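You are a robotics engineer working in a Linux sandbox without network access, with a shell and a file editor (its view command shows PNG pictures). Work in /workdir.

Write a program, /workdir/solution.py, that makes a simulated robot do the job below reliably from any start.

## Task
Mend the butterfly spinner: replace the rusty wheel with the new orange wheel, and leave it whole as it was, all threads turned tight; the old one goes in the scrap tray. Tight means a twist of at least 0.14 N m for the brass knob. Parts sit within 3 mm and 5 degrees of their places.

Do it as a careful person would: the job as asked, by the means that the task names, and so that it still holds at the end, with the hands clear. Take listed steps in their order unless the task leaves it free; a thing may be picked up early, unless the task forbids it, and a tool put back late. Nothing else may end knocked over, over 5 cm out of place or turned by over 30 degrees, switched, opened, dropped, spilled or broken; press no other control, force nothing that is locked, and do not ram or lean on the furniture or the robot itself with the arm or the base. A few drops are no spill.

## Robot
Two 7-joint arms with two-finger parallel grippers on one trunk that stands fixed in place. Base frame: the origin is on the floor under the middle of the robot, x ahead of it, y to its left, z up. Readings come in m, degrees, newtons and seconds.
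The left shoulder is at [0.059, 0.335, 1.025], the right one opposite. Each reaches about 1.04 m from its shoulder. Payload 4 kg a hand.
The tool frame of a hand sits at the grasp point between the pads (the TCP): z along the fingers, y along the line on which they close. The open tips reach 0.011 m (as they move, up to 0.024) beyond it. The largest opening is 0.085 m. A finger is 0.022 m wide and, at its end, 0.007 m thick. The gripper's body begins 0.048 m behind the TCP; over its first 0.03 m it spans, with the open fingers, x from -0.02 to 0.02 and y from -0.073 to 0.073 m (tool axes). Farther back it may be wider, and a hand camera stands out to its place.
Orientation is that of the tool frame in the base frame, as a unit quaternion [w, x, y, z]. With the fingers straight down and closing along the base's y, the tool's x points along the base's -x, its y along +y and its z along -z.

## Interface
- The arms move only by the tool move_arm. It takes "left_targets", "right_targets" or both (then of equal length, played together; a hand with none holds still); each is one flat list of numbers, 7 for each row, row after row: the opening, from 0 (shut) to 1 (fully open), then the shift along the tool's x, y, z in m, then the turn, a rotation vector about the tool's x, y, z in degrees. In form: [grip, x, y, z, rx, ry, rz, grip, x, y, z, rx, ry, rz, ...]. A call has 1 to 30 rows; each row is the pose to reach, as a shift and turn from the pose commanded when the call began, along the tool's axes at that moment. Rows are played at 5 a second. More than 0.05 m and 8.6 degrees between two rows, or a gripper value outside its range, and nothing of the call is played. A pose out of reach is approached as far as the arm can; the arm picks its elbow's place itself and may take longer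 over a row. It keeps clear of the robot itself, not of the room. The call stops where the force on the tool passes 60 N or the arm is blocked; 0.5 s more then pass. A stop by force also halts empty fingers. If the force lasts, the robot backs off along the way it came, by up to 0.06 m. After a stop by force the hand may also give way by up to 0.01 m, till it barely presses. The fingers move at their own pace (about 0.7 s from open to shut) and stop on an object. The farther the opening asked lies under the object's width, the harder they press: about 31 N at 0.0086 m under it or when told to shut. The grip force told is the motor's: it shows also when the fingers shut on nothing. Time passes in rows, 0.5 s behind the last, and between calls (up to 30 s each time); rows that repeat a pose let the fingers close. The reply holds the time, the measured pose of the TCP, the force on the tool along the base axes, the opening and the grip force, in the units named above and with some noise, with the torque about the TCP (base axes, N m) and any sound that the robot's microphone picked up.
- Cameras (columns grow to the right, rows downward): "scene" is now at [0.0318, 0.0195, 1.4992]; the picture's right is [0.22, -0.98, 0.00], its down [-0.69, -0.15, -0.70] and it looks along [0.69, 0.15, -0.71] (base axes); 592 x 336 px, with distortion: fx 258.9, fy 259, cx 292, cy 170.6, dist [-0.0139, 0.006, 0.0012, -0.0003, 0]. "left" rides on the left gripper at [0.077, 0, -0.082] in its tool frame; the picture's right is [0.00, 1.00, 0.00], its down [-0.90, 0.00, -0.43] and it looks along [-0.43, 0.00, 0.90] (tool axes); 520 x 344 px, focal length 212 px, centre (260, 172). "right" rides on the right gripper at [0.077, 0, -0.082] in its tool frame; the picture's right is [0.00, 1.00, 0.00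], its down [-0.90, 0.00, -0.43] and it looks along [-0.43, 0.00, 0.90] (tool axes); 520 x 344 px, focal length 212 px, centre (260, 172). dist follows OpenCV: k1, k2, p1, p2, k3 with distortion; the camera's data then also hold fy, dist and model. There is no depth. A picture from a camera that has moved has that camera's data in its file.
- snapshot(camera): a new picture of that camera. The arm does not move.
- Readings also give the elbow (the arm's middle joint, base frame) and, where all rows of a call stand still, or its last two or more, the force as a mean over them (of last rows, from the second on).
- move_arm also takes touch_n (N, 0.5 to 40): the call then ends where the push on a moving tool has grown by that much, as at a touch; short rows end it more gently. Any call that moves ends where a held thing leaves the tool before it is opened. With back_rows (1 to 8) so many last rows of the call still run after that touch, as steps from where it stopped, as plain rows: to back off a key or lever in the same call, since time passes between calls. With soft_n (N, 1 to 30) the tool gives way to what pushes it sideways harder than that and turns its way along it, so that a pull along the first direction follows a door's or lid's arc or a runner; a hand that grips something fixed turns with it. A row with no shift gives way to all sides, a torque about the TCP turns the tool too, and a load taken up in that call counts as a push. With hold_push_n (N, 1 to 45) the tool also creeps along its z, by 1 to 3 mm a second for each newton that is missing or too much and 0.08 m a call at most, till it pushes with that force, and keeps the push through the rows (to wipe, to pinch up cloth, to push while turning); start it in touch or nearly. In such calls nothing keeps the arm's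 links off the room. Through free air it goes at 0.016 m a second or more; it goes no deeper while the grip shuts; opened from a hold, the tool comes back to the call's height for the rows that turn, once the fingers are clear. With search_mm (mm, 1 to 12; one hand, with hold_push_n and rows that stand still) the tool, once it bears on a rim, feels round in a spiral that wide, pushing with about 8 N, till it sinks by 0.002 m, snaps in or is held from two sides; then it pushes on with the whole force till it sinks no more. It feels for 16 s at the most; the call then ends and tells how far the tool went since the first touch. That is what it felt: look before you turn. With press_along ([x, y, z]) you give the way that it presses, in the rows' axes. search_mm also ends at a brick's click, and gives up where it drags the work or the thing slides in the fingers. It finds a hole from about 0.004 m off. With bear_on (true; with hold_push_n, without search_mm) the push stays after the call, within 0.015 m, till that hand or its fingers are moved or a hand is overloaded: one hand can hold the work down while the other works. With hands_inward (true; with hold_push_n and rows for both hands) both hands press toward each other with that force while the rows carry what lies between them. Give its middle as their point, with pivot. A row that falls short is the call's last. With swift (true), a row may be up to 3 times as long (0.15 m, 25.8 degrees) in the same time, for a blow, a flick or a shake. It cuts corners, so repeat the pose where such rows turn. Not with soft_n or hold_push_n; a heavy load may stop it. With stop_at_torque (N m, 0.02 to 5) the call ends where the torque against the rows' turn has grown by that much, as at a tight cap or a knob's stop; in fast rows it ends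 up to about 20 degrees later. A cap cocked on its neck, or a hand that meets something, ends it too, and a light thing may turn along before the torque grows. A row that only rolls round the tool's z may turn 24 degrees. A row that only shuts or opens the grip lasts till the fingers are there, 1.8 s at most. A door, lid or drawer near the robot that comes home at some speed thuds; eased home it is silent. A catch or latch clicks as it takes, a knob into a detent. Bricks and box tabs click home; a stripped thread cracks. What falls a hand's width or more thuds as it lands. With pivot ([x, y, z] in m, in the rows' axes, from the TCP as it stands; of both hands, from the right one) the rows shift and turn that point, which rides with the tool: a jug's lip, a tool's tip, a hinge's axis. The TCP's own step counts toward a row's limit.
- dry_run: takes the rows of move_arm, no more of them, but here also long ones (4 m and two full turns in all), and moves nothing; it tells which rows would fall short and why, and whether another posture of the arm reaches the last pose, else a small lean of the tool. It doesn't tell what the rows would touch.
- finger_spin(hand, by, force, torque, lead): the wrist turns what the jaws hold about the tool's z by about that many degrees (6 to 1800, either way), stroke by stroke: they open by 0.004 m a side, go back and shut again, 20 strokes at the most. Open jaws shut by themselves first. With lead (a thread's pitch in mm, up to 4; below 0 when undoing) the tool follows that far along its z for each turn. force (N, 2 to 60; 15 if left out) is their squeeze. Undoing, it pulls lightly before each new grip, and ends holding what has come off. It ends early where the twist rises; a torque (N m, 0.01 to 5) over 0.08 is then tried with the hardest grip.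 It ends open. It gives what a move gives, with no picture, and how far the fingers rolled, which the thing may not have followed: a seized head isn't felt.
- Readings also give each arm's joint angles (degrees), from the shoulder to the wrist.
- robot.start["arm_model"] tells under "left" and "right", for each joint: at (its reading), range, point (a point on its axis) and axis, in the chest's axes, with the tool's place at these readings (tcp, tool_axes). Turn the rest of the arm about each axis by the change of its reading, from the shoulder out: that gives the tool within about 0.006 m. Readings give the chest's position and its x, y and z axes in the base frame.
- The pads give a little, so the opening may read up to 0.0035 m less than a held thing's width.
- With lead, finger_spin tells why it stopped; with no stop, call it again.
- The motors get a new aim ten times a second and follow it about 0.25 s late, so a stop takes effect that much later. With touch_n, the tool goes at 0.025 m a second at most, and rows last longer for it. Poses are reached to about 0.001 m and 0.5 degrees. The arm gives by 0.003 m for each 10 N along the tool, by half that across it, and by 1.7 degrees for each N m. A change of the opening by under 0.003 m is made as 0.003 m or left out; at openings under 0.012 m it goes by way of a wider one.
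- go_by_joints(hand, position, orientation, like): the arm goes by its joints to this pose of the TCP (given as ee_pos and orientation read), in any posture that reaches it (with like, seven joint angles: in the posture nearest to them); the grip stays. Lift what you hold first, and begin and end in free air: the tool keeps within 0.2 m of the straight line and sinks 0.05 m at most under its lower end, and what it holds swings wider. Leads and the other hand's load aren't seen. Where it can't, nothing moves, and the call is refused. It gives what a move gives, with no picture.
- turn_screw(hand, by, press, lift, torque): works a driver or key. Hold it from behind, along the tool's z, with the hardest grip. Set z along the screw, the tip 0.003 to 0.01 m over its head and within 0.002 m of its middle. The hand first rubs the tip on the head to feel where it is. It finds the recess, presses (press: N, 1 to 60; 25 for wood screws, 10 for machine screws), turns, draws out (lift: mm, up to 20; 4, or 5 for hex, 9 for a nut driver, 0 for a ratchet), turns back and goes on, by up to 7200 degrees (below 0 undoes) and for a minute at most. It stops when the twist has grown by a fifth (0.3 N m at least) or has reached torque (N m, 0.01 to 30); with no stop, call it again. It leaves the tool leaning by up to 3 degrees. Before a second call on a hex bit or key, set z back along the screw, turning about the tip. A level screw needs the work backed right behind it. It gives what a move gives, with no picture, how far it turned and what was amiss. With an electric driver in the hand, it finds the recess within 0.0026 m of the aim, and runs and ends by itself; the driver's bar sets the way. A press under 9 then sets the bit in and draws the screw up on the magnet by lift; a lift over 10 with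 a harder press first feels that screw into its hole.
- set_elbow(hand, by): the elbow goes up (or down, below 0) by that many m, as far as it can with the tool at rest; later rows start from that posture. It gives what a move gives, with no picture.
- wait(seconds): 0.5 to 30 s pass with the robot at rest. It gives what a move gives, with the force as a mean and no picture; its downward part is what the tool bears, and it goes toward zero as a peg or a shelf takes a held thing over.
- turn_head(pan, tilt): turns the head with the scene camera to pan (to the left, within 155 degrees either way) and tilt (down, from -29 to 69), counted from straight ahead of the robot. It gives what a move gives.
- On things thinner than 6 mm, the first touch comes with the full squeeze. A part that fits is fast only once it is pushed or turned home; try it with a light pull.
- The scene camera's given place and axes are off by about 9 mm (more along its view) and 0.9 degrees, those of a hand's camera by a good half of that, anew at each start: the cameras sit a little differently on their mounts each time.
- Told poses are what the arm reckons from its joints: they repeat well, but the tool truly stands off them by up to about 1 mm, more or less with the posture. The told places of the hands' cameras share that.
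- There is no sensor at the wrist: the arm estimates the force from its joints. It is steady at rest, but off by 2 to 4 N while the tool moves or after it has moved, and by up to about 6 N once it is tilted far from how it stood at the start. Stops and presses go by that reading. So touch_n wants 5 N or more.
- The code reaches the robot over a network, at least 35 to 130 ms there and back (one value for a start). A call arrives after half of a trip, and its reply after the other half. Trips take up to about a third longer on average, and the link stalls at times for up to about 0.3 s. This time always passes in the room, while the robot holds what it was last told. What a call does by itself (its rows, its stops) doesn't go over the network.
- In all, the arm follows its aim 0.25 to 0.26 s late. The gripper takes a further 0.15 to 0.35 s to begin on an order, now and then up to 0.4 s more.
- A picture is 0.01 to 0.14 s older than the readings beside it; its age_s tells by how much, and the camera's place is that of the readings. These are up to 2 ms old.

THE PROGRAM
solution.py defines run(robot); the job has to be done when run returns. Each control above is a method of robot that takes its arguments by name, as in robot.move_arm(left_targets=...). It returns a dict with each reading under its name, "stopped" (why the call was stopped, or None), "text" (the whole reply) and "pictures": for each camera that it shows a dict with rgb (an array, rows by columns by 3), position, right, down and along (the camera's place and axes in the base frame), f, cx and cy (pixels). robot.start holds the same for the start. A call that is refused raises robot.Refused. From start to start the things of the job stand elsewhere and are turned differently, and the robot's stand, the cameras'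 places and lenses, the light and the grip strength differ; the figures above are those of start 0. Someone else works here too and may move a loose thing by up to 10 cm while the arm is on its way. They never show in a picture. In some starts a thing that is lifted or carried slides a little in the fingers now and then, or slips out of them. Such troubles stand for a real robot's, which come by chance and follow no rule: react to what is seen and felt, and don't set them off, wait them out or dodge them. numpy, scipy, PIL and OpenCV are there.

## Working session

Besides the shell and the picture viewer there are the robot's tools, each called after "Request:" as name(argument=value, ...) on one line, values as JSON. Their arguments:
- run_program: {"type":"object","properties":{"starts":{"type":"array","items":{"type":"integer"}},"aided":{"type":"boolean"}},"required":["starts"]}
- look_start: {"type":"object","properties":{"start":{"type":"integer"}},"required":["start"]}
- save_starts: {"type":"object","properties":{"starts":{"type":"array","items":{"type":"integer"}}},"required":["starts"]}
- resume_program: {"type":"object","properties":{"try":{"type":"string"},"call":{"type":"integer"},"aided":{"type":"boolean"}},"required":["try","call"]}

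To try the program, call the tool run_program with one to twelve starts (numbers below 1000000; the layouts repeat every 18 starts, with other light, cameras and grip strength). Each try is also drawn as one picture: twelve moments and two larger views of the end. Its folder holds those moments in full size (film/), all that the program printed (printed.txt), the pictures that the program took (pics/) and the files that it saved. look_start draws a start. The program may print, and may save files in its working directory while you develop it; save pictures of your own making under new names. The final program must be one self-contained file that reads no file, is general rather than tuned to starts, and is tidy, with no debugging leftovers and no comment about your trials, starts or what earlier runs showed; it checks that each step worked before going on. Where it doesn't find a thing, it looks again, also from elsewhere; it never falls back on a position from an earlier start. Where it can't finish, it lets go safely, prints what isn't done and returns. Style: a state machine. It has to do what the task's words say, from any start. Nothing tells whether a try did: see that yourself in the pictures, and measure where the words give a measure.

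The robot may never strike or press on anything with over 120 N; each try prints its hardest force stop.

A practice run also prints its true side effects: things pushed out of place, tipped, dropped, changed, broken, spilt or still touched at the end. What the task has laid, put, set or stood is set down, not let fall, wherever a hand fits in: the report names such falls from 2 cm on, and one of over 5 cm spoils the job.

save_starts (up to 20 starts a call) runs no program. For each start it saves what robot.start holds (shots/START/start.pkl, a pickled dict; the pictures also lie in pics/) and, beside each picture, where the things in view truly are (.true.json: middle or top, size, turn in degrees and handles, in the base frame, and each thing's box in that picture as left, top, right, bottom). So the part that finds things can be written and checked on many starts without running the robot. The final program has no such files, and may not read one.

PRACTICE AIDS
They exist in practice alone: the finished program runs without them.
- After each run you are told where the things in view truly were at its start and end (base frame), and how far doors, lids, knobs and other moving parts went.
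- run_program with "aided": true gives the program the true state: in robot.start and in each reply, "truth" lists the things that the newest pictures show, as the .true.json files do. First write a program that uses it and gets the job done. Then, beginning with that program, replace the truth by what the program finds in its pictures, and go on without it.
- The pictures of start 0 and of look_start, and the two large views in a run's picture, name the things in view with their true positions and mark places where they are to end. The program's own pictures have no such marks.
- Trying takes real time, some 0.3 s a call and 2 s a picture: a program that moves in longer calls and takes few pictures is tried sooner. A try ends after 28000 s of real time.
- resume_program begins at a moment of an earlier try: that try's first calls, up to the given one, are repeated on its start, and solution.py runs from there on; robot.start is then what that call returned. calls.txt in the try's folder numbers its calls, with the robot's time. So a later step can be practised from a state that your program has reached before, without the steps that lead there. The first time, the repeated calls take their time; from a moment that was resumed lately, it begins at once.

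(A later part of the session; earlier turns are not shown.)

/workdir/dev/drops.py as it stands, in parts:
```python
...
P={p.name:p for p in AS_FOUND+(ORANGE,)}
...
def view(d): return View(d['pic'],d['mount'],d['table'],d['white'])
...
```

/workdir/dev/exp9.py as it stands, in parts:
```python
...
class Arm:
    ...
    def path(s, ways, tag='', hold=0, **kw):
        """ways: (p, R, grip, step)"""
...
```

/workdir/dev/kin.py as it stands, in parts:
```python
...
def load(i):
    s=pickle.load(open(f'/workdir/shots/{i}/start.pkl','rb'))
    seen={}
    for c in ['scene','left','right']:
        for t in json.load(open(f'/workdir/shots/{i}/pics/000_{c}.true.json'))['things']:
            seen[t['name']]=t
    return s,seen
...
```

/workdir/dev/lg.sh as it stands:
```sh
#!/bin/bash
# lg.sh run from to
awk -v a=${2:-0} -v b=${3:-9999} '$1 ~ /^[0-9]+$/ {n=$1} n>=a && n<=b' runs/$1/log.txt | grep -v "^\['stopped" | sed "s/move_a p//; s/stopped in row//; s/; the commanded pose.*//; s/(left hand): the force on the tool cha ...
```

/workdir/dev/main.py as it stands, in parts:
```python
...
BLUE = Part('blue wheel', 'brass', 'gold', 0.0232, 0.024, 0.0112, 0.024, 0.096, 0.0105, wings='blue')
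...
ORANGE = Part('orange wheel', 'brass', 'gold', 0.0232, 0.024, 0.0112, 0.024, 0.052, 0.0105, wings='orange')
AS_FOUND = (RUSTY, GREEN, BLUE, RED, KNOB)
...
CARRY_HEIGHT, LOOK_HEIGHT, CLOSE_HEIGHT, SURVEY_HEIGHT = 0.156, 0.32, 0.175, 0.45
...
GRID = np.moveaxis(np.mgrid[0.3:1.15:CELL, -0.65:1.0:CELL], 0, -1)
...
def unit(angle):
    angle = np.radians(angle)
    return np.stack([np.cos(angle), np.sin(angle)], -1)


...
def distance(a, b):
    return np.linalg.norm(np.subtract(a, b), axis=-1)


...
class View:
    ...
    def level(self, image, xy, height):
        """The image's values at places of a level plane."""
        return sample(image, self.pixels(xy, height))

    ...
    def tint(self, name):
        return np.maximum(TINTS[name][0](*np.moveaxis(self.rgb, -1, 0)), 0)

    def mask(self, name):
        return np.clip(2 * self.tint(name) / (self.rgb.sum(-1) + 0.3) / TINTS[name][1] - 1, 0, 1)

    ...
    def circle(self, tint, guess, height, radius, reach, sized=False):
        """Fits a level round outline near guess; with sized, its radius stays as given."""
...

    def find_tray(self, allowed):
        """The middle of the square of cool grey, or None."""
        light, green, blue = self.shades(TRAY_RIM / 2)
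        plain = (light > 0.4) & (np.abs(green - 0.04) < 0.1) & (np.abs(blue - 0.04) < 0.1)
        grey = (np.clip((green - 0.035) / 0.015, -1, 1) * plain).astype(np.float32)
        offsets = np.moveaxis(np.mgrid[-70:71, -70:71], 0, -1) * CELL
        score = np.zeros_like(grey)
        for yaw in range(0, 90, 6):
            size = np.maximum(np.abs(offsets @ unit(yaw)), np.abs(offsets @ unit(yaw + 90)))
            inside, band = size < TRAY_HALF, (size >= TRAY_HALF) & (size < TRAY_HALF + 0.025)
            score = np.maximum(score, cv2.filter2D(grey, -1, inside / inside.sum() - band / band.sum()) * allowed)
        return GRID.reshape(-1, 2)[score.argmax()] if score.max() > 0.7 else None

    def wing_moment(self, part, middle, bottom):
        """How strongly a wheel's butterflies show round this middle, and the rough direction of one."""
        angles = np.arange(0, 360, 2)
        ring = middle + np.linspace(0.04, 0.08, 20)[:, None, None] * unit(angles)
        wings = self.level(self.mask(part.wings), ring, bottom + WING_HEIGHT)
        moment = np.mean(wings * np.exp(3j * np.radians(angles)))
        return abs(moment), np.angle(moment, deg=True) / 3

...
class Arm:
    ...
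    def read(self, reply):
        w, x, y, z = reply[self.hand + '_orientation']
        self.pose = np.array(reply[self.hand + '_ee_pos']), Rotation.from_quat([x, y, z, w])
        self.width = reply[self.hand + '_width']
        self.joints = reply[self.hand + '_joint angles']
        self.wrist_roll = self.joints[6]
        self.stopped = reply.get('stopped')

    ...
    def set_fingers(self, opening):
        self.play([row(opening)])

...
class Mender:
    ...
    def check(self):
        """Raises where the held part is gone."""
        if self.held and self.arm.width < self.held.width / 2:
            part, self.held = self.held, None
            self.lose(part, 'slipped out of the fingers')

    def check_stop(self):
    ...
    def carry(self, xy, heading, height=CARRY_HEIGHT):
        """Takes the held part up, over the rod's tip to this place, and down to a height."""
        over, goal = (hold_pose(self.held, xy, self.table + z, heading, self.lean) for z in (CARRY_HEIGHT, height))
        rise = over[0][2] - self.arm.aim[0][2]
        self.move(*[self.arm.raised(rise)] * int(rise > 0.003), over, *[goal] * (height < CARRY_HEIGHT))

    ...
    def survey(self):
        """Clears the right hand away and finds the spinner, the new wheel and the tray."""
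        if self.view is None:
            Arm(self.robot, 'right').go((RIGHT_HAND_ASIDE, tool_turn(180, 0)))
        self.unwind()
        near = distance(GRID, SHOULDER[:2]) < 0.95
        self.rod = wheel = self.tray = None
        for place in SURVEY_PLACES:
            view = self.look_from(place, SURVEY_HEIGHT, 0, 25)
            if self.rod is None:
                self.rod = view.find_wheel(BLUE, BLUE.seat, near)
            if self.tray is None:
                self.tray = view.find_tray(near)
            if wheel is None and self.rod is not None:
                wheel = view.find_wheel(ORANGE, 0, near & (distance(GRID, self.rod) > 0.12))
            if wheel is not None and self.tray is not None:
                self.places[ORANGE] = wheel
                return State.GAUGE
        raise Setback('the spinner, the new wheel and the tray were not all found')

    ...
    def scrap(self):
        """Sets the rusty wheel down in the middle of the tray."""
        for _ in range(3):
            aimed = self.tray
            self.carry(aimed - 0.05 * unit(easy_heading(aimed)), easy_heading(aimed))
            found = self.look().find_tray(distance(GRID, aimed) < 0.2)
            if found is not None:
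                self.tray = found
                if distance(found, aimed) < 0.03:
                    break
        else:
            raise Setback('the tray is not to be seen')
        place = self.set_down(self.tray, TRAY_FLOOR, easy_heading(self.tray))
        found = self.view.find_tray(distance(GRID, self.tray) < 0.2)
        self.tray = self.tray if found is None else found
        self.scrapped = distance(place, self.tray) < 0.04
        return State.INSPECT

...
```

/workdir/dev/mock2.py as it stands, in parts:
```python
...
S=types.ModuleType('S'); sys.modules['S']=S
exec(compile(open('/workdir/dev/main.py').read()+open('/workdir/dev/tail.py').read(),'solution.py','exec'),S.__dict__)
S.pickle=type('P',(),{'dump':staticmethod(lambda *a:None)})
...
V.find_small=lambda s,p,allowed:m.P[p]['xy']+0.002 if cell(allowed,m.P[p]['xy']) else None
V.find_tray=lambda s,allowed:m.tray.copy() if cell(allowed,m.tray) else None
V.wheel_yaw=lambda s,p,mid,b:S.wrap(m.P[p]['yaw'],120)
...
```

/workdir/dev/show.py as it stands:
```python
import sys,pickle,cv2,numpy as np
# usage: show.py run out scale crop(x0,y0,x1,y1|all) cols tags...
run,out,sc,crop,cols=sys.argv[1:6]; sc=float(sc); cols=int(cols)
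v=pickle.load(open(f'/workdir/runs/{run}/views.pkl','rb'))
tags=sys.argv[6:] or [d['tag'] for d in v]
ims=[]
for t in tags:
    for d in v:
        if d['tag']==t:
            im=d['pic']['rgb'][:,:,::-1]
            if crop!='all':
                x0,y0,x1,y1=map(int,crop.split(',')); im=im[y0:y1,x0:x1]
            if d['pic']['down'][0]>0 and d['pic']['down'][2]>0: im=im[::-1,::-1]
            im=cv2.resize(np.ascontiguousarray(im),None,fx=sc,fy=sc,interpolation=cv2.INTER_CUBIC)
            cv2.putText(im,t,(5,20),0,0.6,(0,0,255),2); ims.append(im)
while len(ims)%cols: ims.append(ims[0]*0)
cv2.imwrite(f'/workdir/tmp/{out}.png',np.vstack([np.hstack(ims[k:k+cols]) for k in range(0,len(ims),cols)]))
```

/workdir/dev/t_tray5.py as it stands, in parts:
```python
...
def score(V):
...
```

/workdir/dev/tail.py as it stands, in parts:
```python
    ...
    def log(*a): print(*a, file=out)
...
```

```bash
cd /workdir && python3 - <<'E'
s=open('dev/main.py').read()
def rep(a,b,n=1):
    global s
    assert s.count(a)==n,(a,s.count(a)); s=s.replace(a,b)
rep("    def find_tray(self, allowed):","    def find_tray(self, allowed, least=0.55):")
rep("np.clip((green - 0.035) / 0.015, -1, 1)","np.clip((green + 0.15 * blue - 0.034) / 0.014, -1, 1)")
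rep("if score.max() > 0.7 else None","if score.max() > least else None")
rep("self.tray = view.find_tray(near)","self.tray = view.find_tray(near, least=0.85)")
rep('''        for _ in range(3):
            aimed = self.tray
            self.carry(aimed - 0.05 * unit''','''        for short in (0.05, 0.09, 0.13):
            aimed = self.tray
            self.carry(aimed - short * unit''')
rep('''        part, self.held = self.held, None
        self.arm.set_fingers(part.width + 0.016)
''','''        self.held = None
        self.arm.set_fingers(self.arm.width + 0.016)
''')
open('dev/main.py','w').write(s)
E
cat > dev/margins.py <<'E'
import sys; sys.path.insert(0,'/workdir/dev')
from drops import *
res={}
def add(k,v,where): res.setdefault(k,[]).append((float(v),where))
def local(f,*a):
    got={}
    def prof(fr,ev,arg):
        if ev=='return' and fr.f_code is f.__func__.__code__: got.update(fr.f_locals)
    sys.setprofile(prof)
    try: f(*a)
    finally: sys.setprofile(None)
    return got
for r in sorted(sum((glob.glob('runs/'+p) for p in sys.argv[1:]),[])):
    vs={d['tag']:d for d in pickle.load(open(f'{r}/views.pkl','rb'))}; d=None
    for l in open(r+'/log.txt'):
        if ' pic' in l[:16]: d=vs[l.split()[0]]; V=view(d); w=r[5:8]+'_'+r[14:]+':'+d['tag']; st=d['state']; continue
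        m=re.match(r'\s+= (foot|body|find_wheel|find_small) (.*)',l)
        if not m: continue
        name,c=eval(m.group(2)); part=P.get(name)
        if c is None: print('None',w,st,m.group(1),name); continue
        c=np.array(c)/1e3; f=m.group(1)
        if f=='foot':
            g=local(V.foot,c); add(('foot seen >0.2',st),g['found'].seen,w); add(('foot dark <0.6',st),np.median(g['inside'].min(-1)),w)
            if st=='INSPECT':
                for p in AS_FOUND+(ORANGE,):
                    if p.wings: v=V.wing_moment(p,c,p.seat)[0]; add(('on_rod 0.05',p.name,v>0.05),v,w)
                    else:
                        ring = c + p.radius * np.array([0.78, 0.88])[:, None, None] * unit(np.arange(0, 360, 10))
                        v=V.level(V.mask(p.tint), ring, p.seat + p.outline).mean(); add(('on_rod 0.45',p.name,v>0.45),v,w)
        elif f=='body':
            bottom=0 if st=='FETCH' else CARRY_HEIGHT
            k=V.circle(part.edge,c,bottom+part.outline,part.radius,0.004); key=(st,name,V.position[2]<0.95)
            add(('body seen >0.6/0.28',*key),k.seen,w); add(('body radius 0.13',*key),k.radius/part.radius-1,w)
        elif f=='find_wheel':
            g=local(V.find_wheel,part,part.seat if st=='SURVEY' and part is BLUE else 0,distance(GRID,c)<0.02); add(('find_wheel >1.5',st,name),g['score'].max(),w)
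        else:
            g=local(V.find_small,part,distance(GRID,c)<0.02); add(('find_small >0.25',name),g['score'].max(),w)
for k in sorted(res,key=str):
    a=sorted(res[k]); v=[x for x,_ in a]; print(*k,len(a),np.percentile(v,[0,10,50,90,100]).round(2),a[0][1],a[-1][1])
E
timeout 570 python3 dev/margins.py '012_*' '015_*' '016_*' '017_*' 2>&1 | cut -c1-200
```

```text
None 012_72:160 THREAD body blue wheel
None 012_75:119 THREAD body orange wheel
None 012_75:131 FETCH body orange wheel
None 012_75:138 FETCH body orange wheel
None 012_75:140 FETCH body orange wheel
None 012_75:147 FETCH body orange wheel
None 012_75:149 FETCH body orange wheel
None 012_75:156 FETCH body orange wheel
None 012_75:158 FETCH body orange wheel
None 012_75:165 FETCH body orange wheel
None 012_75:167 FETCH body orange wheel
None 012_75:174 FETCH body orange wheel
None 012_75:176 FETCH body orange wheel
None 012_75:183 FETCH body orange wheel
None 012_75:185 FETCH body orange wheel
None 012_75:192 FETCH find_wheel orange wheel
None 012_75:199 THREAD body orange wheel
None 012_75:216 THREAD body orange wheel
None 012_75:233 THREAD body orange wheel
None 012_75:250 THREAD body orange wheel
None 012_75:267 THREAD body orange wheel
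None 012_75:284 THREAD body orange wheel
None 012_75:301 THREAD body orange wheel
None 012_75:318 THREAD body orange wheel
None 012_75:335 THREAD body orange wheel
None 012_75:352 THREAD body orange wheel
None 012_75:374 FETCH find_wheel orange wheel
None 012_75:374 FETCH body orange wheel
None 012_75:383 FETCH find_wheel orange wheel
None 012_75:383 FETCH find_wheel orange wheel
None 012_75:385 FETCH find_wheel orange wheel
None 012_75:387 FETCH find_wheel orange wheel
None 012_75:389 FETCH body orange wheel
None 012_75:391 FETCH body orange wheel
None 012_85:119 THREAD body orange wheel
None 012_85:136 THREAD body orange wheel
None 012_85:153 THREAD body orange wheel
None 012_85:170 THREAD body orange wheel
None 012_85:241 THREAD body green bead
None 012_85:258 THREAD body green bead
None 012_85:305 THREAD body red bead
body radius 0.13 FETCH blue wheel False 8 [-0.05 -0.04 -0.01  0.    0.01] 015_200:146 012_79:142
body radius 0.13 FETCH blue wheel True 8 [-0.02 -0.02 -0.01 -0.    0.  ] 015_203:159 015_201:191
body radius 0.13 FETCH brass knob True 22 [0.   0.01 0.02 0.02 0.02] 017_117:77 012_79:183
body radius 0.13 FETCH green bead True 10 [-0.01 -0.01 -0.    0.    0.  ] 015_203:144 015_201:176
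body radius 0.13 FETCH orange wheel False 26 [-0.07 -0.06 -0.05 -0.    0.  ] 012_75:192 012_85:146
body radius 0.13 FETCH orange wheel True 25 [-0.02 -0.02 -0.01 -0.    0.01] 012_75:194 012_75:211
body radius 0.13 FETCH red bead True 16 [-0.03 -0.02 -0.01 -0.   -0.  ] 017_117:222 015_201:239
body radius 0.13 FETCH rusty wheel False 1 [0.02 0.02 0.02 0.02 0.02] 016_119:291 016_119:291
body radius 0.13 FETCH rusty wheel True 1 [0.01 0.01 0.01 0.01 0.01] 016_119:293 016_119:293
body radius 0.13 THREAD blue wheel False 7 [-0.03 -0.02 -0.    0.01  0.01] 015_204:155 015_203:164
body radius 0.13 THREAD green bead False 10 [-0.02 -0.01  0.    0.02  0.02] 015_204:138 012_85:275
body radius 0.13 THREAD orange wheel False 8 [-0.01 -0.01  0.    0.01  0.02] 015_204:123 016_119:349
body radius 0.13 THREAD red bead False 10 [-0.01 -0.    0.01  0.04  0.04] 015_204:170 015_203:181
body seen >0.6/0.28 FETCH blue wheel False 8 [0.86 0.86 0.95 0.98 0.99] 012_79:142 015_204:148
body seen >0.6/0.28 FETCH blue wheel True 8 [0.84 0.88 0.96 0.99 0.99] 015_201:191 015_203:159
body seen >0.6/0.28 FETCH brass knob True 22 [0.87 0.88 0.94 0.98 1.  ] 015_200:193 017_122:77
body seen >0.6/0.28 FETCH green bead True 10 [0.97 1.   1.   1.   1.  ] 015_200:133 015_204:133
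body seen >0.6/0.28 FETCH orange wheel False 26 [0.87 0.91 0.96 1.   1.  ] 012_75:209 015_200:116
body seen >0.6/0.28 FETCH orange wheel True 25 [0.87 0.93 0.97 1.   1.  ] 012_85:182 012_85:114
body seen >0.6/0.28 FETCH red bead True 16 [0.92 0.97 1.   1.   1.  ] 017_117:222 017_122:241
body seen >0.6/0.28 FETCH rusty wheel False 1 [0.9 0.9 0.9 0.9 0.9] 016_119:291 016_119:291
body seen >0.6/0.28 FETCH rusty wheel True 1 [0.87 0.87 0.87 0.87 0.87] 016_119:293 016_119:293
body seen >0.6/0.28 THREAD blue wheel False 7 [0.68 0.73 0.81 0.84 0.84] 015_200:153 015_204:155
body seen >0.6/0.28 THREAD green bead False 10 [0.67 0.67 0.69 0.75 0.76] 012_72:145 012_85:235
body seen >0.6/0.28 THREAD orange wheel False 8 [0.73 0.73 0.77 0.85 0.88] 012_79:119 012_85:187
body seen >0.6/0.28 THREAD red bead False 10 [0.39 0.48 0.62 0.68 0.7 ] 015_200:181 012_79:164
find_small >0.25 brass knob 51 [0.57 0.59 0.62 0.64 0.68] 017_122:107 017_108:216
find_small >0.25 green bead 24 [0.55 0.58 0.59 0.61 0.61] 015_201:97 012_75:93
find_small >0.25 red bead 38 [0.46 0.56 0.59 0.6  0.61] 017_117:252 012_79:157
find_wheel >1.5 FETCH blue wheel 8 [1.9  2.   2.1  2.17 2.17] 012_85:283 012_72:153
find_wheel >1.5 FETCH orange wheel 34 [1.51 1.52 2.31 2.46 2.48] 012_75:138 015_200:116
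find_wheel >1.5 FETCH rusty wheel 1 [2.16 2.16 2.16 2.16 2.16] 016_119:291 016_119:291
find_wheel >1.5 PARK blue wheel 12 [1.9  2.06 2.11 2.17 2.18] 012_85:80 012_72:166
find_wheel >1.5 PARK orange wheel 16 [2.12 2.19 2.39 2.46 2.47] 012_85:159 012_75:358
find_wheel >1.5 PARK rusty wheel 3 [2.15 2.19 2.36 2.43 2.45] 017_112:245 016_108:325
find_wheel >1.5 SCRAP rusty wheel 9 [2.06 2.32 2.44 2.47 2.48] 015_204:112 012_85:108
find_wheel >1.5 SURVEY blue wheel 16 [1.97 2.09 2.13 2.2  2.21] 015_204:4 012_72:4
find_wheel >1.5 SURVEY orange wheel 16 [1.58 2.06 2.27 2.45 2.47] 016_119:4 012_75:4
foot dark <0.6 INSPECT 244 [0.2  0.24 0.29 0.34 0.41] 016_112:253 016_117:220
foot dark <0.6 SCREW 7 [0.24 0.24 0.26 0.29 0.3 ] 015_200:198 012_85:337
foot dark <0.6 THREAD 54 [0.17 0.2  0.23 0.26 0.27] 015_203:164 012_85:153
foot seen >0.2 INSPECT 244 [0.48 0.51 0.62 1.   1.  ] 016_112:221 017_112:360
foot seen >0.2 SCREW 7 [0.56 0.59 0.62 0.68 0.73] 015_204:185 015_203:196
foot seen >0.2 THREAD 54 [0.37 0.46 0.61 0.7  0.73] 015_200:181 012_75:199
on_rod 0.05 blue wheel False 132 [0.   0.   0.   0.02 0.02] 012_72:110 016_108:264
on_rod 0.05 blue wheel True 112 [0.1  0.13 0.14 0.14 0.15] 016_112:62 016_117:144
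on_rod 0.05 orange wheel False 79 [0.   0.   0.   0.04 0.05] 012_72:110 016_112:253
on_rod 0.05 orange wheel True 165 [0.06 0.09 0.16 0.19 0.2 ] 012_75:381 015_200:144
on_rod 0.05 rusty wheel False 67 [0.   0.   0.   0.03 0.05] 012_72:110 016_117:276
on_rod 0.05 rusty wheel True 177 [0.05 0.17 0.2  0.2  0.21] 012_75:381 015_200:144
on_rod 0.45 brass knob False 225 [0.   0.   0.11 0.4  0.45] 012_72:95 017_117:89
on_rod 0.45 brass knob True 19 [0.45 0.46 0.48 1.   1.  ] 017_117:73 015_203:222
on_rod 0.45 green bead False 221 [0.   0.   0.   0.01 0.06] 012_72:110 012_75:69
on_rod 0.45 green bead True 23 [0.63 0.83 0.88 0.9  0.91] 016_119:131 012_79:82
on_rod 0.45 red bead False 213 [0. 0. 0. 0. 0.] 012_72:110 015_201:131
on_rod 0.45 red bead True 31 [0.72 0.75 0.91 0.96 0.98] 016_117:144 012_79:179
```

```bash
cd /workdir && python3 dev/mock2.py 0 0 3 2>&1 | tail -2; cp dev/main.py dev/main_v5.py; cat dev/main.py dev/tail.py > solution.py; awk 'length>120' dev/main.py
```

```text
    r = f(s, *a, **k); log('            =', name, show(r, *a)); return r
TypeError: <lambda>() got an unexpected keyword argument 'least'
```

Request:
run_program(starts=[300,301,302,303,304,305,306,307,310,313,314,315])

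```text
start 300: the program ran to its end; ended at 489 s after 211 calls; force stops 0; side effects: none; picture: runs/018_start300/film.png
truly, at the start (base frame, m): cast iron spinner foot middle [0.714, 0.079, 0.812], turned -74.0 degrees; new orange wheel middle [0.606, 0.286, 0.756], turned 94.0 degrees; green bead middle [0.714, 0.079, 0.826], turned -74.0 degrees; blue wheel middle [0.728, 0.074, 0.85], turned -14.0 degrees; red bead middle [0.714, 0.079, 0.867], turned -74.0 degrees; brass knob middle [0.714, 0.079, 0.892], turned -74.0 degrees; rusty wheel middle [0.717, 0.062, 0.807], turned -74.0 degrees; spinner scrap top [0.698, -0.23, 0.744], turned -90.0 degrees
truly, at the end (base frame, m): cast iron spinner foot middle [0.714, 0.079, 0.812], turned -74.0 degrees; new orange wheel middle [0.727, 0.087, 0.808], turned 47.0 degrees; green bead middle [0.714, 0.078, 0.826], turned -74.0 degrees; blue wheel middle [0.729, 0.073, 0.85], turned -14.0 degrees; red bead middle [0.714, 0.079, 0.867], turned -75.0 degrees; brass knob middle [0.714, 0.079, 0.892], turned 163.0 degrees; rusty wheel middle [0.701, -0.25, 0.759], turned -94.0 degrees; spinner scrap top [0.698, -0.23, 0.744], turned -90.0 degrees
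The spinner is mended.

start 301: the program ran to its end; ended at 996 s after 311 calls; force stops 0; side effects: none; picture: runs/018_start301/film.png
truly, at the start (base frame, m): cast iron spinner foot middle [0.675, 0.139, 0.812], turned -93.0 degrees; new orange wheel middle [0.752, 0.543, 0.756], turned 124.0 degrees; green bead middle [0.675, 0.139, 0.826], turned -93.0 degrees; blue wheel middle [0.687, 0.129, 0.85], turned -33.0 degrees; red bead middle [0.675, 0.139, 0.867], turned -93.0 degrees; brass knob middle [0.675, 0.139, 0.892], turned -93.0 degrees; rusty wheel middle [0.672, 0.122, 0.807], turned -93.0 degrees; spinner scrap top [0.698, -0.13, 0.744], turned -90.0 degrees; scrap tray middle [0.698, -0.13, 0.752], turned -90.0 degrees
truly, at the end (base frame, m): cast iron spinner foot middle [0.675, 0.139, 0.812], turned -93.0 degrees; new orange wheel middle [0.664, 0.15, 0.808], turned 148.0 degrees; green bead middle [0.674, 0.139, 0.826], turned -49.0 degrees; blue wheel middle [0.687, 0.13, 0.85], turned -29.0 degrees; red bead middle [0.675, 0.139, 0.867], turned -77.0 degrees; brass knob middle [0.675, 0.139, 0.892], turned -73.0 degrees; rusty wheel middle [0.698, -0.148, 0.759], turned -109.0 degrees; spinner scrap top [0.698, -0.13, 0.744], turned -90.0 degrees
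FETCH: the green bead does not stand where it was seen
TIGHTEN: the knob does not get tight
INSPECT: the brass knob is not on the rod
The spinner is mended.

start 302: the program ran to its end; ended at 537 s after 225 calls; force stops 0; side effects: none; picture: runs/018_start302/film.png
truly, at the start (base frame, m): cast iron spinner foot middle [0.67, 0.21, 0.812], turned -48.0 degrees; new orange wheel middle [0.734, 0.563, 0.756], turned -56.0 degrees; green bead middle [0.67, 0.21, 0.826], turned -48.0 degrees; blue wheel middle [0.685, 0.212, 0.85], turned 12.0 degrees; brass knob middle [0.67, 0.21, 0.892], turned -48.0 degrees; rusty wheel middle [0.68, 0.197, 0.807], turned -48.0 degrees; spinner scrap top [0.748, -0.08, 0.744], turned -90.0 degrees
truly, at the end (base frame, m): cast iron spinner foot middle [0.67, 0.21, 0.812], turned -48.0 degrees; new orange wheel middle [0.677, 0.197, 0.808], turned -48.0 degrees; green bead middle [0.67, 0.21, 0.826], turned -43.0 degrees; blue wheel middle [0.684, 0.212, 0.85], turned 13.0 degrees; brass knob middle [0.67, 0.21, 0.892], turned 133.0 degrees; rusty wheel middle [0.758, -0.101, 0.759], turned -68.0 degrees; spinner scrap top [0.748, -0.08, 0.744], turned -90.0 degrees
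The spinner is mended.

start 303: the program ran to its end; ended at 511 s after 227 calls; force stops 0; side effects: none; picture: runs/018_start303/film.png
truly, at the start (base frame, m): cast iron spinner foot middle [0.693, 0.132, 0.812], turned -64.0 degrees; new orange wheel middle [0.766, 0.494, 0.756], turned -159.0 degrees; green bead middle [0.693, 0.132, 0.826], turned -64.0 degrees; blue wheel middle [0.708, 0.13, 0.85], turned -4.0 degrees; red bead middle [0.693, 0.132, 0.867], turned -64.0 degrees; brass knob middle [0.693, 0.132, 0.892], turned -64.0 degrees; rusty wheel middle [0.699, 0.116, 0.807], turned -64.0 degrees; spinner scrap top [0.748, -0.13, 0.744], turned -90.0 degrees
truly, at the end (base frame, m): cast iron spinner foot middle [0.693, 0.132, 0.812], turned -64.0 degrees; new orange wheel middle [0.679, 0.138, 0.808], turned 174.0 degrees; green bead middle [0.693, 0.133, 0.826], turned -69.0 degrees; blue wheel middle [0.708, 0.129, 0.85], turned -5.0 degrees; red bead middle [0.693, 0.132, 0.867], turned -69.0 degrees; brass knob middle [0.693, 0.132, 0.892], turned 140.0 degrees; rusty wheel middle [0.754, -0.151, 0.759], turned -81.0 degrees; spinner scrap top [0.748, -0.13, 0.744], turned -90.0 degrees
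TAKE: the blue wheel slipped out of the fingers
The spinner is mended.

start 304: the program ran to its end; ended at 463 s after 208 calls; force stops 0; side effects: none; picture: runs/018_start304/film.png
truly, at the start (base frame, m): cast iron spinner foot middle [0.686, 0.196, 0.812], turned -78.0 degrees; new orange wheel middle [0.812, 0.396, 0.756], turned 101.0 degrees; green bead middle [0.686, 0.196, 0.826], turned -78.0 degrees; blue wheel middle [0.7, 0.19, 0.85], turned -18.0 degrees; red bead middle [0.686, 0.196, 0.867], turned -78.0 degrees; brass knob middle [0.686, 0.196, 0.892], turned -78.0 degrees; rusty wheel middle [0.688, 0.179, 0.807], turned -78.0 degrees; spinner scrap top [0.748, -0.13, 0.744], turned -90.0 degrees
truly, at the end (base frame, m): cast iron spinner foot middle [0.686, 0.196, 0.812], turned -78.0 degrees; new orange wheel middle [0.7, 0.203, 0.808], turned 44.0 degrees; green bead middle [0.686, 0.196, 0.826], turned -76.0 degrees; blue wheel middle [0.7, 0.19, 0.85], turned -17.0 degrees; red bead middle [0.686, 0.195, 0.867], turned -75.0 degrees; brass knob middle [0.686, 0.196, 0.892], turned 107.0 degrees; rusty wheel middle [0.75, -0.15, 0.759], turned -98.0 degrees; spinner scrap top [0.748, -0.13, 0.744], turned -90.0 degrees
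The spinner is mended.

start 305: the program ran to its end; ended at 461 s after 208 calls; force stops 0; side effects: none; picture: runs/018_start305/film.png
truly, at the start (base frame, m): cast iron spinner foot middle [0.604, 0.033, 0.812], turned -28.0 degrees; new orange wheel middle [0.64, 0.46, 0.756], turned 119.0 degrees; green bead middle [0.604, 0.033, 0.826], turned -28.0 degrees; blue wheel middle [0.617, 0.04, 0.85], turned 32.0 degrees; red bead middle [0.604, 0.033, 0.867], turned -28.0 degrees; brass knob middle [0.604, 0.033, 0.892], turned -28.0 degrees; rusty wheel middle [0.618, 0.023, 0.807], turned -28.0 degrees; spinner scrap top [0.698, -0.23, 0.744], turned -90.0 degrees
truly, at the end (base frame, m): cast iron spinner foot middle [0.604, 0.033, 0.812], turned -28.0 degrees; new orange wheel middle [0.607, 0.047, 0.808], turned 92.0 degrees; green bead middle [0.604, 0.033, 0.826], turned -27.0 degrees; blue wheel middle [0.618, 0.04, 0.85], turned 32.0 degrees; red bead middle [0.604, 0.033, 0.867], turned -26.0 degrees; brass knob middle [0.604, 0.033, 0.892], turned 154.0 degrees; rusty wheel middle [0.717, -0.247, 0.759], turned -39.0 degrees; spinner scrap top [0.698, -0.23, 0.744], turned -90.0 degrees
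The spinner is mended.

start 306: the program ran to its end; ended at 98 s after 97 calls; force stops 0; side effects: none; picture: runs/018_start306/film.png
truly, at the start (base frame, m): cast iron spinner foot middle [0.715, 0.194, 0.812], turned -73.0 degrees; new orange wheel middle [0.693, 0.443, 0.756], turned 109.0 degrees; green bead middle [0.715, 0.194, 0.826], turned -73.0 degrees; blue wheel middle [0.729, 0.19, 0.85], turned -13.0 degrees; red bead middle [0.715, 0.194, 0.867], turned -73.0 degrees; brass knob middle [0.715, 0.194, 0.892], turned -73.0 degrees; rusty wheel middle [0.718, 0.178, 0.807], turned -73.0 degrees; spinner scrap top [0.748, -0.08, 0.744], turned -90.0 degrees
truly, at the end (base frame, m): cast iron spinner foot middle [0.715, 0.194, 0.812], turned -73.0 degrees; new orange wheel middle [0.693, 0.443, 0.756], turned 109.0 degrees; green bead middle [0.715, 0.194, 0.826], turned -73.0 degrees; blue wheel middle [0.729, 0.19, 0.85], turned -13.0 degrees; red bead middle [0.715, 0.194, 0.867], turned -73.0 degrees; brass knob middle [0.715, 0.194, 0.892], turned -73.0 degrees; rusty wheel middle [0.718, 0.178, 0.807], turned -73.0 degrees; spinner scrap top [0.748, -0.08, 0.744], turned -90.0 degrees
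GAUGE: the spinner could not be measured
GAUGE: the spinner could not be measured
GAUGE: the spinner could not be measured
GAUGE: the spinner could not be measured
GAUGE: the spinner could not be measured
GAUGE: the spinner could not be measured
Not done: the orange wheel is not on the rod; the rusty wheel is not in the tray; the knob is not tight.

start 307: the program ran to its end; ended at 489 s after 226 calls; force stops 0; side effects: none; picture: runs/018_start307/film.png
truly, at the start (base frame, m): cast iron spinner foot middle [0.705, 0.117, 0.812], turned -95.0 degrees; new orange wheel middle [0.741, 0.471, 0.756], turned 85.0 degrees; green bead middle [0.705, 0.117, 0.826], turned -95.0 degrees; blue wheel middle [0.717, 0.107, 0.85], turned -35.0 degrees; red bead middle [0.705, 0.117, 0.867], turned -95.0 degrees; brass knob middle [0.705, 0.117, 0.892], turned -95.0 degrees; rusty wheel middle [0.702, 0.1, 0.807], turned -95.0 degrees; spinner scrap top [0.698, -0.18, 0.744], turned -90.0 degrees
truly, at the end (base frame, m): cast iron spinner foot middle [0.705, 0.117, 0.812], turned -95.0 degrees; new orange wheel middle [0.72, 0.119, 0.808], turned 24.0 degrees; green bead middle [0.706, 0.117, 0.826], turned -110.0 degrees; blue wheel middle [0.717, 0.107, 0.85], turned -35.0 degrees; red bead middle [0.705, 0.117, 0.867], turned -95.0 degrees; brass knob middle [0.705, 0.117, 0.892], turned 121.0 degrees; rusty wheel middle [0.694, -0.199, 0.759], turned -115.0 degrees; spinner scrap top [0.698, -0.18, 0.744], turned -90.0 degrees
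FETCH: the green bead does not stand where it was seen
The spinner is mended.

start 310: the program ran to its end; ended at 626 s after 295 calls; force stops 0; side effects: none; picture: runs/018_start310/film.png
truly, at the start (base frame, m): cast iron spinner foot middle [0.665, -0.006, 0.812], turned -111.0 degrees; new orange wheel middle [0.629, 0.188, 0.756], turned 88.0 degrees; green bead middle [0.665, -0.006, 0.826], turned -111.0 degrees; blue wheel middle [0.673, -0.019, 0.85], turned -51.0 degrees; red bead middle [0.665, -0.006, 0.867], turned -111.0 degrees; brass knob middle [0.665, -0.006, 0.892], turned -111.0 degrees; rusty wheel middle [0.657, -0.021, 0.807], turned -111.0 degrees; spinner scrap top [0.698, -0.28, 0.744], turned -90.0 degrees
truly, at the end (base frame, m): cast iron spinner foot middle [0.665, -0.006, 0.812], turned -111.0 degrees; new orange wheel middle [0.658, 0.007, 0.808], turned 130.0 degrees; green bead middle [0.665, -0.006, 0.826], turned -125.0 degrees; blue wheel middle [0.674, -0.018, 0.85], turned -50.0 degrees; red bead middle [0.665, -0.006, 0.867], turned -92.0 degrees; brass knob middle [0.665, -0.006, 0.892], turned -52.0 degrees; rusty wheel middle [0.685, -0.293, 0.759], turned -138.0 degrees; spinner scrap top [0.698, -0.28, 0.744], turned -90.0 degrees
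THREAD: the red bead slipped out of the fingers
RESCUE: the fingers did not close on the red bead
The spinner is mended.

start 313: the program ran to its end; ended at 475 s after 211 calls; force stops 0; side effects: none; picture: runs/018_start313/film.png
truly, at the start (base frame, m): cast iron spinner foot middle [0.602, 0.015, 0.812], turned -83.0 degrees; new orange wheel middle [0.757, 0.238, 0.756], turned 122.0 degrees; green bead middle [0.602, 0.015, 0.826], turned -83.0 degrees; blue wheel middle [0.615, 0.008, 0.85], turned -23.0 degrees; red bead middle [0.602, 0.015, 0.867], turned -83.0 degrees; brass knob middle [0.602, 0.015, 0.892], turned -83.0 degrees; rusty wheel middle [0.602, -0.002, 0.807], turned -83.0 degrees; spinner scrap top [0.698, -0.23, 0.744], turned -90.0 degrees
truly, at the end (base frame, m): cast iron spinner foot middle [0.602, 0.015, 0.812], turned -83.0 degrees; new orange wheel middle [0.59, 0.025, 0.808], turned 156.0 degrees; green bead middle [0.602, 0.015, 0.826], turned -89.0 degrees; blue wheel middle [0.615, 0.008, 0.85], turned -23.0 degrees; red bead middle [0.602, 0.015, 0.867], turned -90.0 degrees; brass knob middle [0.602, 0.015, 0.892], turned 117.0 degrees; rusty wheel middle [0.699, -0.253, 0.759], turned -94.0 degrees; spinner scrap top [0.698, -0.23, 0.744], turned -90.0 degrees
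The spinner is mended.

start 314: the program ran to its end; ended at 461 s after 207 calls; force stops 0; side effects: none; picture: runs/018_start314/film.png
truly, at the start (base frame, m): cast iron spinner foot middle [0.603, 0.138, 0.812], turned -91.0 degrees; new orange wheel middle [0.685, 0.434, 0.756], turned -95.0 degrees; green bead middle [0.603, 0.138, 0.826], turned -91.0 degrees; blue wheel middle [0.615, 0.129, 0.85], turned -31.0 degrees; brass knob middle [0.603, 0.138, 0.892], turned -91.0 degrees; rusty wheel middle [0.601, 0.121, 0.807], turned -91.0 degrees; spinner scrap top [0.698, -0.23, 0.744], turned -90.0 degrees
truly, at the end (base frame, m): cast iron spinner foot middle [0.603, 0.138, 0.812], turned -91.0 degrees; new orange wheel middle [0.599, 0.123, 0.808], turned -91.0 degrees; green bead middle [0.603, 0.138, 0.826], turned -88.0 degrees; blue wheel middle [0.615, 0.128, 0.85], turned -30.0 degrees; red bead middle [0.603, 0.137, 0.867], turned -90.0 degrees; brass knob middle [0.603, 0.138, 0.892], turned 93.0 degrees; rusty wheel middle [0.698, -0.248, 0.759], turned -110.0 degrees; spinner scrap top [0.698, -0.23, 0.744], turned -90.0 degrees
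The spinner is mended.

start 315: the program ran to its end; ended at 489 s after 221 calls; force stops 0; side effects: none; picture: runs/018_start315/film.png
truly, at the start (base frame, m): cast iron spinner foot middle [0.604, 0.149, 0.812], turned -85.0 degrees; new orange wheel middle [0.743, 0.343, 0.756], turned 107.0 degrees; green bead middle [0.604, 0.149, 0.826], turned -85.0 degrees; blue wheel middle [0.617, 0.142, 0.85], turned -25.0 degrees; red bead middle [0.604, 0.149, 0.867], turned -85.0 degrees; brass knob middle [0.604, 0.149, 0.892], turned -85.0 degrees; rusty wheel middle [0.604, 0.132, 0.807], turned -85.0 degrees; spinner scrap top [0.698, -0.18, 0.744], turned -90.0 degrees
truly, at the end (base frame, m): cast iron spinner foot middle [0.604, 0.149, 0.812], turned -85.0 degrees; new orange wheel middle [0.619, 0.155, 0.808], turned 34.0 degrees; green bead middle [0.604, 0.149, 0.826], turned -82.0 degrees; blue wheel middle [0.617, 0.142, 0.85], turned -25.0 degrees; red bead middle [0.604, 0.149, 0.867], turned -88.0 degrees; brass knob middle [0.604, 0.149, 0.892], turned 105.0 degrees; rusty wheel middle [0.699, -0.198, 0.759], turned -102.0 degrees; spinner scrap top [0.698, -0.18, 0.744], turned -90.0 degrees
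The spinner is mended.
```

```bash
cd /workdir; sed -i 's/V.find_tray=lambda s,allowed:/V.find_tray=lambda s,allowed,least=0:/' dev/mock2.py; dev/lg.sh 018_start306 1 34 170; python3 dev/show.py 018_start306 a 1.4 all 2 4 6 8 10
```

```text
 1 4.2 [390.9,242.5,1154.1] F [2.8,0.7,-1.7] w 85.3 j [-14,6,-33,82,3,94,162] e 1.44 
 2 14.4 go_by_ p [514.9,199.7,1082.6] F [0.1,2.4,0.2] w 85.3 j [20,6,-2,98,11,52,-27] e 1.44 {'hand': 'left','position': [0.5148689978609153,0.2,1.0831411553089607],'orie
 3 15.2 [514.8,199.7,1083.9] F [1.2,1.5,-1.2] w 85.3 j [20,6,-2,98,12,53,-27] e 1.44 
 4 pic 
 = find_wheel ('blue wheel',[723.0,190.0])
 = find_tray ('',[762.0,-101.0])
 = find_wheel ('orange wheel',[702.0,424.0])
## GAUGE 
 5 17.3 [714.4,195.0,948.4] F [0.8,4.2,-0.7] w 85.3 j [-5,35,-18,92,-1,18,18] e 1.37 
 6 pic 
 7 19.3 [713.1,187.0,947.8] F [0.5,3.3,0.0] w 85.3 j [47,41,40,87,-2,28,-40] e 1.34 
 8 pic 
 9 20.6 [712.1,191.1,947.3] F [0.0,3.2,0.2] w 85.3 j [26,33,16,94,-1,17,-12] e 1.38 
 10 pic 
 = calibrate None
 11 21.6 [712.1,190.8,947.3] F [0.1,2.9,1.3] w 85.3 j [26,33,16,94,-1,17,-12] e 1.38 
 12 pic 
 = calibrate None
 13 22.7 [712.7,189.1,948.2] F [1.5,2.4,0.8] w 85.3 j [39,36,30,92,-2,21,-27] e 1.36 
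 14 pic 
 = calibrate None
 15 24.8 [713.2,191.4,948.0] F [1.1,4.6,1.4] w 85.3 j [10,32,-1,94,-1,15,3] e 1.38 
 16 pic 
 = calibrate None
!! Setback('the spinner could not be measured')
## RECOVER 
## SURVEY 
 17 27.5 [514.9,199.6,1083.2] F [2.2,0.6,0.7] w 85.3 j [32,6,11,99,10,52,-26] e 1.44 
 18 28.8 go_by_ p [515.0,199.5,1083.1] F [1.6,0.4,0.7] w 85.3 j [25,6,4,99,11,52,-26] e 1.44 {'hand': 'left','position': [0.5148689978609153,0.2,1.0831411553089607],'orie
 19 29.5 [514.6,200.3,1083.4] F [2.6,1.5,0.4] w 85.3 j [25,6,4,99,11,52,-27] e 1.44 
 20 pic 
 = find_wheel ('blue wheel',[723.0,190.0])
 = find_tray ('',[762.0,-101.0])
 = find_wheel ('orange wheel',[702.0,427.0])
## GAUGE 
 21 31.6 [713.9,195.2,948.3] F [-1.0,1.9,-0.1] w 85.3 j [-5,34,-18,93,-2,17,18] e 1.37 
 22 pic 
 23 33.6 [713.9,186.7,947.6] F [1.1,2.8,0.6] w 85.3 j [47,41,40,87,-3,29,-39] e 1.34 
 24 pic 
 25 34.8 [712.7,190.2,948.1] F [2.4,1.8,1.1] w 85.3 j [27,33,16,94,-2,16,-12] e 1.38 
 26 pic 
 = calibrate None
 27 35.7 [713.0,190.5,947.9] F [1.0,2.3,2.0] w 85.3 j [26,33,16,94,-2,16,-12] e 1.38 
 28 pic 
 = calibrate None
 29 37.0 [713.1,188.1,948.1] F [1.6,2.7,-0.9] w 85.3 j [39,36,30,91,-2,22,-26] e 1.36 
 30 pic 
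 = calibrate None
 31 39.0 [712.5,191.4,947.4] F [2.1,4.3,0.2] w 85.3 j [10,32,-1,94,-2,15,4] e 1.38 
 32 pic 
 = calibrate None
!! Setback('the spinner could not be measured')
## RECOVER 
## SURVEY 
 33 41.1 [514.6,198.7,1082.7] F [0.8,1.5,0.6] w 85.3 j [33,6,12,99,10,52,-25] e 1.44 
 34 43.1 go_by_ p [514.7,199.8,1082.7] F [2.8,2.6,0.4] w 85.3 j [26,6,5,99,11,52,-26] e 1.44 {'hand': 'left','position': [0.5148689978609153,0.2,1.0831411553089607],'orie
```

View /workdir/tmp/a.png

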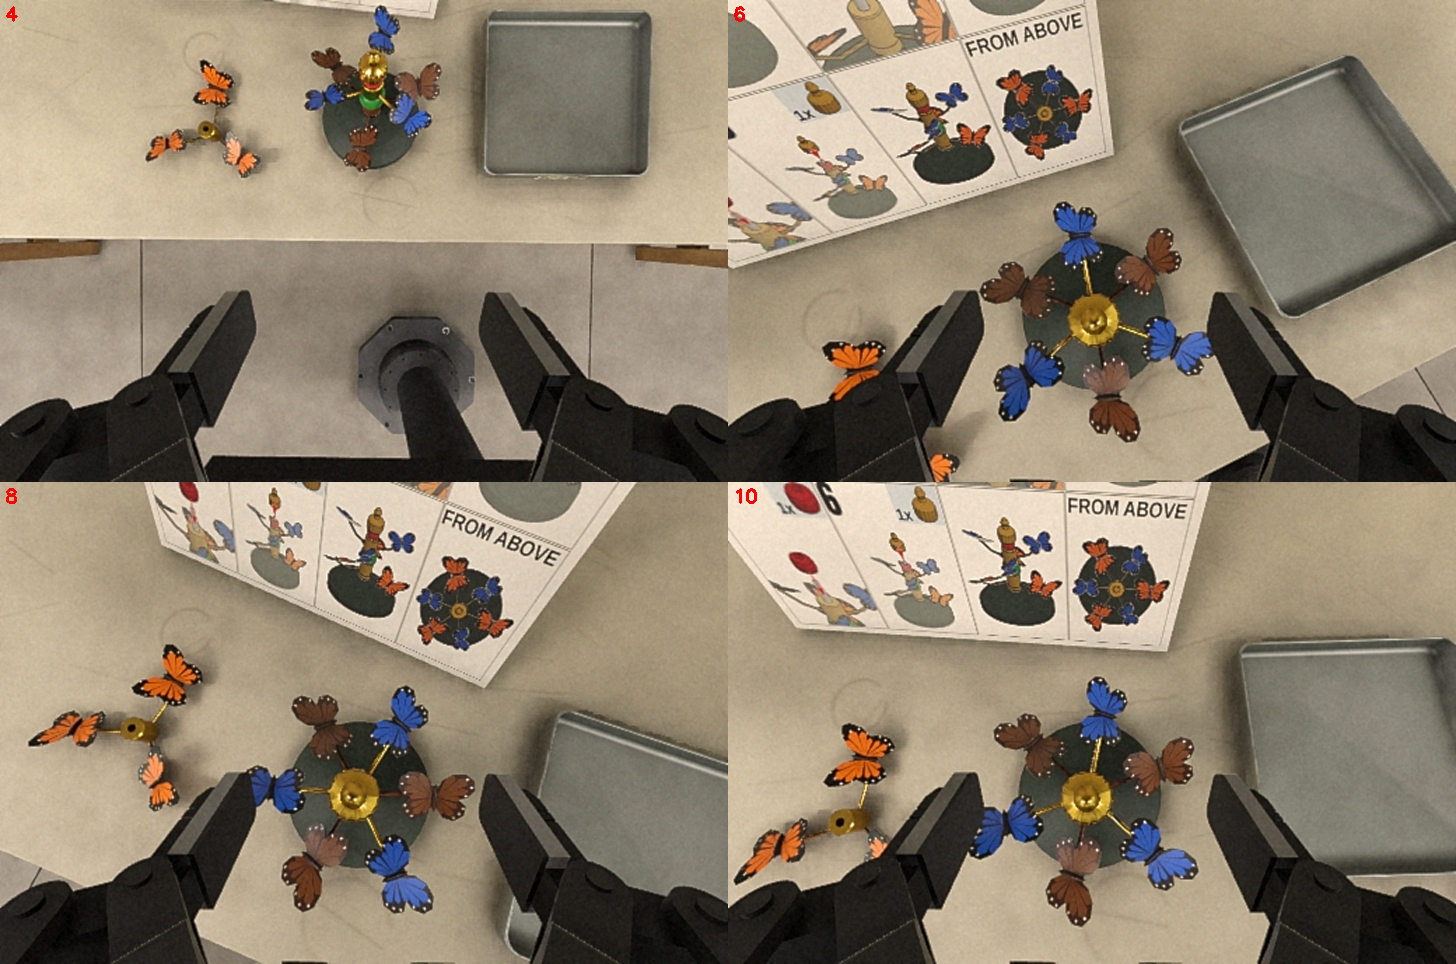

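```bash
cd /workdir && cat > dev/t_cal5.py <<'E'
import sys; sys.path.insert(0,'/workdir/dev')
from drops import *
def local(f,*a):
    got={}
    def prof(fr,ev,arg):
        if ev=='return' and fr.f_code is f.__func__.__code__: got.update(fr.f_locals); got['ret']=arg
    sys.setprofile(prof)
    try: f(*a)
    finally: sys.setprofile(None)
    return got
for r in sorted(sum((glob.glob('runs/'+p) for p in sys.argv[1:]),[])):
    vs=[d for d in pickle.load(open(f'{r}/views.pkl','rb')) if d['state']=='GAUGE'][:6]; dark=[]
    for d in vs:
        V=view(d); dark.append(V.tint('dark'))
        if len(dark)<3: continue
        g=local(V.calibrate,np.min(dark,0),(d['p'],Rotation.from_matrix(d['R'])),d['rod']); x=g['x']
        print(r[5:],d['tag'],'ok' if g['ret'] else 'NO','reach',g['reach'],'fing',[round(s,2) for _,s in g['fingers']],'knob %.2f %.1f foot %.2f'%(g['knob'].seen,g['knob'].radius*1e3,g['foot'].seen),np.round(x[:3]*1e3,1),np.round(np.degrees(x[3:6]),2),np.round(x[6:]*1e3,1))
E
python3 dev/t_cal5.py '018_*' '015_*'; grep -E "^##|^!!" runs/018_start301/log.txt | tr '\n' ' '
```

```text
015_start200 10 ok reach 3 fing [np.float64(0.9), np.float64(0.9)] knob 0.80 13.4 foot 0.52 [ 0.6 -0.1  7.8] [ 0.2   0.08 -0.13] [656.2  22.4 739.6]
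015_start201 10 ok reach 3 fing [np.float64(0.9), np.float64(0.9)] knob 0.72 12.7 foot 0.56 [-2.7 -0.5 -2.8] [-1.05  0.28  0.01] [672.   69.3 741.9]
015_start203 10 ok reach 3 fing [np.float64(0.9), np.float64(0.9)] knob 0.90 13.3 foot 0.54 [-3.1 -3.8 -1.7] [-0.04  0.49  0.22] [673.7  78.3 740.4]
015_start204 10 ok reach 3 fing [np.float64(0.93), np.float64(0.9)] knob 0.80 13.4 foot 0.56 [ 5.7 -4.1 -2.1] [-0.34  0.11  0.27] [642.9 145.6 740. ]
018_start300 10 ok reach 3 fing [np.float64(0.9), np.float64(0.9)] knob 0.89 13.3 foot 0.50 [ 2.1 -3.6  1.5] [-0.42 -0.05 -0.29] [714.5  79.1 740.8]
018_start301 10 ok reach 3 fing [np.float64(0.9), np.float64(0.9)] knob 0.72 13.1 foot 0.53 [ 2.6 -5.   0.5] [ 0.02  0.47 -0.24] [675.  140.5 741.6]
018_start302 10 ok reach 3 fing [np.float64(0.87), np.float64(0.9)] knob 0.94 13.3 foot 0.53 [ 1.5 -3.3 -4.2] [ 0.11 -0.61  0.42] [669.7 210.4 738.9]
018_start303 10 ok reach 3 fing [np.float64(0.93), np.float64(0.9)] knob 0.79 13.3 foot 0.52 [-2.   6.9  5.2] [0.27 0.21 0.04] [693.3 132.7 741.2]
018_start304 10 ok reach 3 fing [np.float64(0.97), np.float64(0.93)] knob 0.76 13.0 foot 0.54 [ -1.7  -3.4 -10.2] [0.18 0.46 0.35] [685.9 195.  740.4]
018_start305 10 ok reach 3 fing [np.float64(0.93), np.float64(0.9)] knob 0.82 13.3 foot 0.51 [-0.4  1.   5.8] [ 0.2  -0.64  0.24] [604.2  32.5 740.2]
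018_start306 10 NO reach 3 fing [np.float64(0.93), np.float64(0.63)] knob 0.86 13.2 foot 0.56 [-0.4  2.2  6.3] [-0.62 -0.51 -0.42] [715.1 195.1 740.9]
018_start306 12 NO reach 3 fing [np.float64(0.93), np.float64(0.63)] knob 0.78 13.3 foot 0.54 [-0.5  2.2  6.3] [-0.58 -0.42 -0.36] [715.3 194.9 741. ]
018_start306 14 NO reach 3 fing [np.float64(0.93), np.float64(0.63)] knob 0.81 13.3 foot 0.53 [-0.4  2.1  6.4] [-0.6  -0.44 -0.43] [715.5 194.9 740.9]
018_start306 16 NO reach 3 fing [np.float64(0.93), np.float64(0.63)] knob 0.78 13.3 foot 0.54 [-0.8  2.1  5.9] [-0.62 -0.45 -0.37] [715.4 195.1 741.1]
018_start307 10 ok reach 3 fing [np.float64(0.93), np.float64(0.97)] knob 0.74 13.2 foot 0.54 [  0.5   1.1 -10.6] [ 0.57 -0.43  0.57] [704.9 116.2 741.3]
018_start310 10 ok reach 3 fing [np.float64(0.9), np.float64(0.93)] knob 0.86 13.3 foot 0.50 [0.8 4.7 3.6] [ 0.12 -0.06 -0.1 ] [665.1  -6.1 741. ]
018_start313 10 ok reach 3 fing [np.float64(0.9), np.float64(0.9)] knob 0.84 13.1 foot 0.57 [ 1.2 -5.4  1. ] [0.07 0.34 0.35] [601.4  15.  741.4]
018_start314 10 ok reach 3 fing [np.float64(0.93), np.float64(0.93)] knob 0.86 13.3 foot 0.56 [  3.4   1.6 -10.9] [ 0.24 -0.06 -0.56] [602.7 137.3 739.8]
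018_start315 10 ok reach 3 fing [np.float64(0.93), np.float64(0.9)] knob 0.87 13.3 foot 0.52 [ 0.7 -0.3  2.3] [-0.16 -0.21  0.22] [604.4 149.3 740.3]
## SURVEY  ## GAUGE  ## UNSCREW  ## PARK brass knob ## INSPECT  ## TAKE  ## PARK red bead ## INSPECT  ## TAKE  ## PARK blue wheel ## INSPECT  ## TAKE  ## PARK green bead ## INSPECT  ## TAKE  ## SCRAP rusty wheel ## INSPECT  ## FETCH  ## THREAD orange wheel ## INSPECT  ## FETCH  !! Setback('the green bead does not stand where it was seen') ## RECOVER  ## INSPECT  ## FETCH  ## THREAD green bead ## INSPECT  ## FETCH  ## THREAD blue wheel ## INSPECT  ## ALIGN  ## INSPECT  ## ALIGN  ## INSPECT  ## FETCH  ## THREAD red bead ## INSPECT  ## FETCH  ## SCREW brass knob ## TIGHTEN  !! Setback('the knob does not get tight') ## RECOVER  ## INSPECT  !! Setback('the brass knob is not on the rod') ## RECOVER  ## INSPECT  ## RESCUE  ## PARK brass knob ## INSPECT  ## RESCUE  ## PARK brass knob ## INSPECT  ## FETCH  ## SCREW brass knob ## TIGHTEN  ## INSPECT  ## RECOVER  
```

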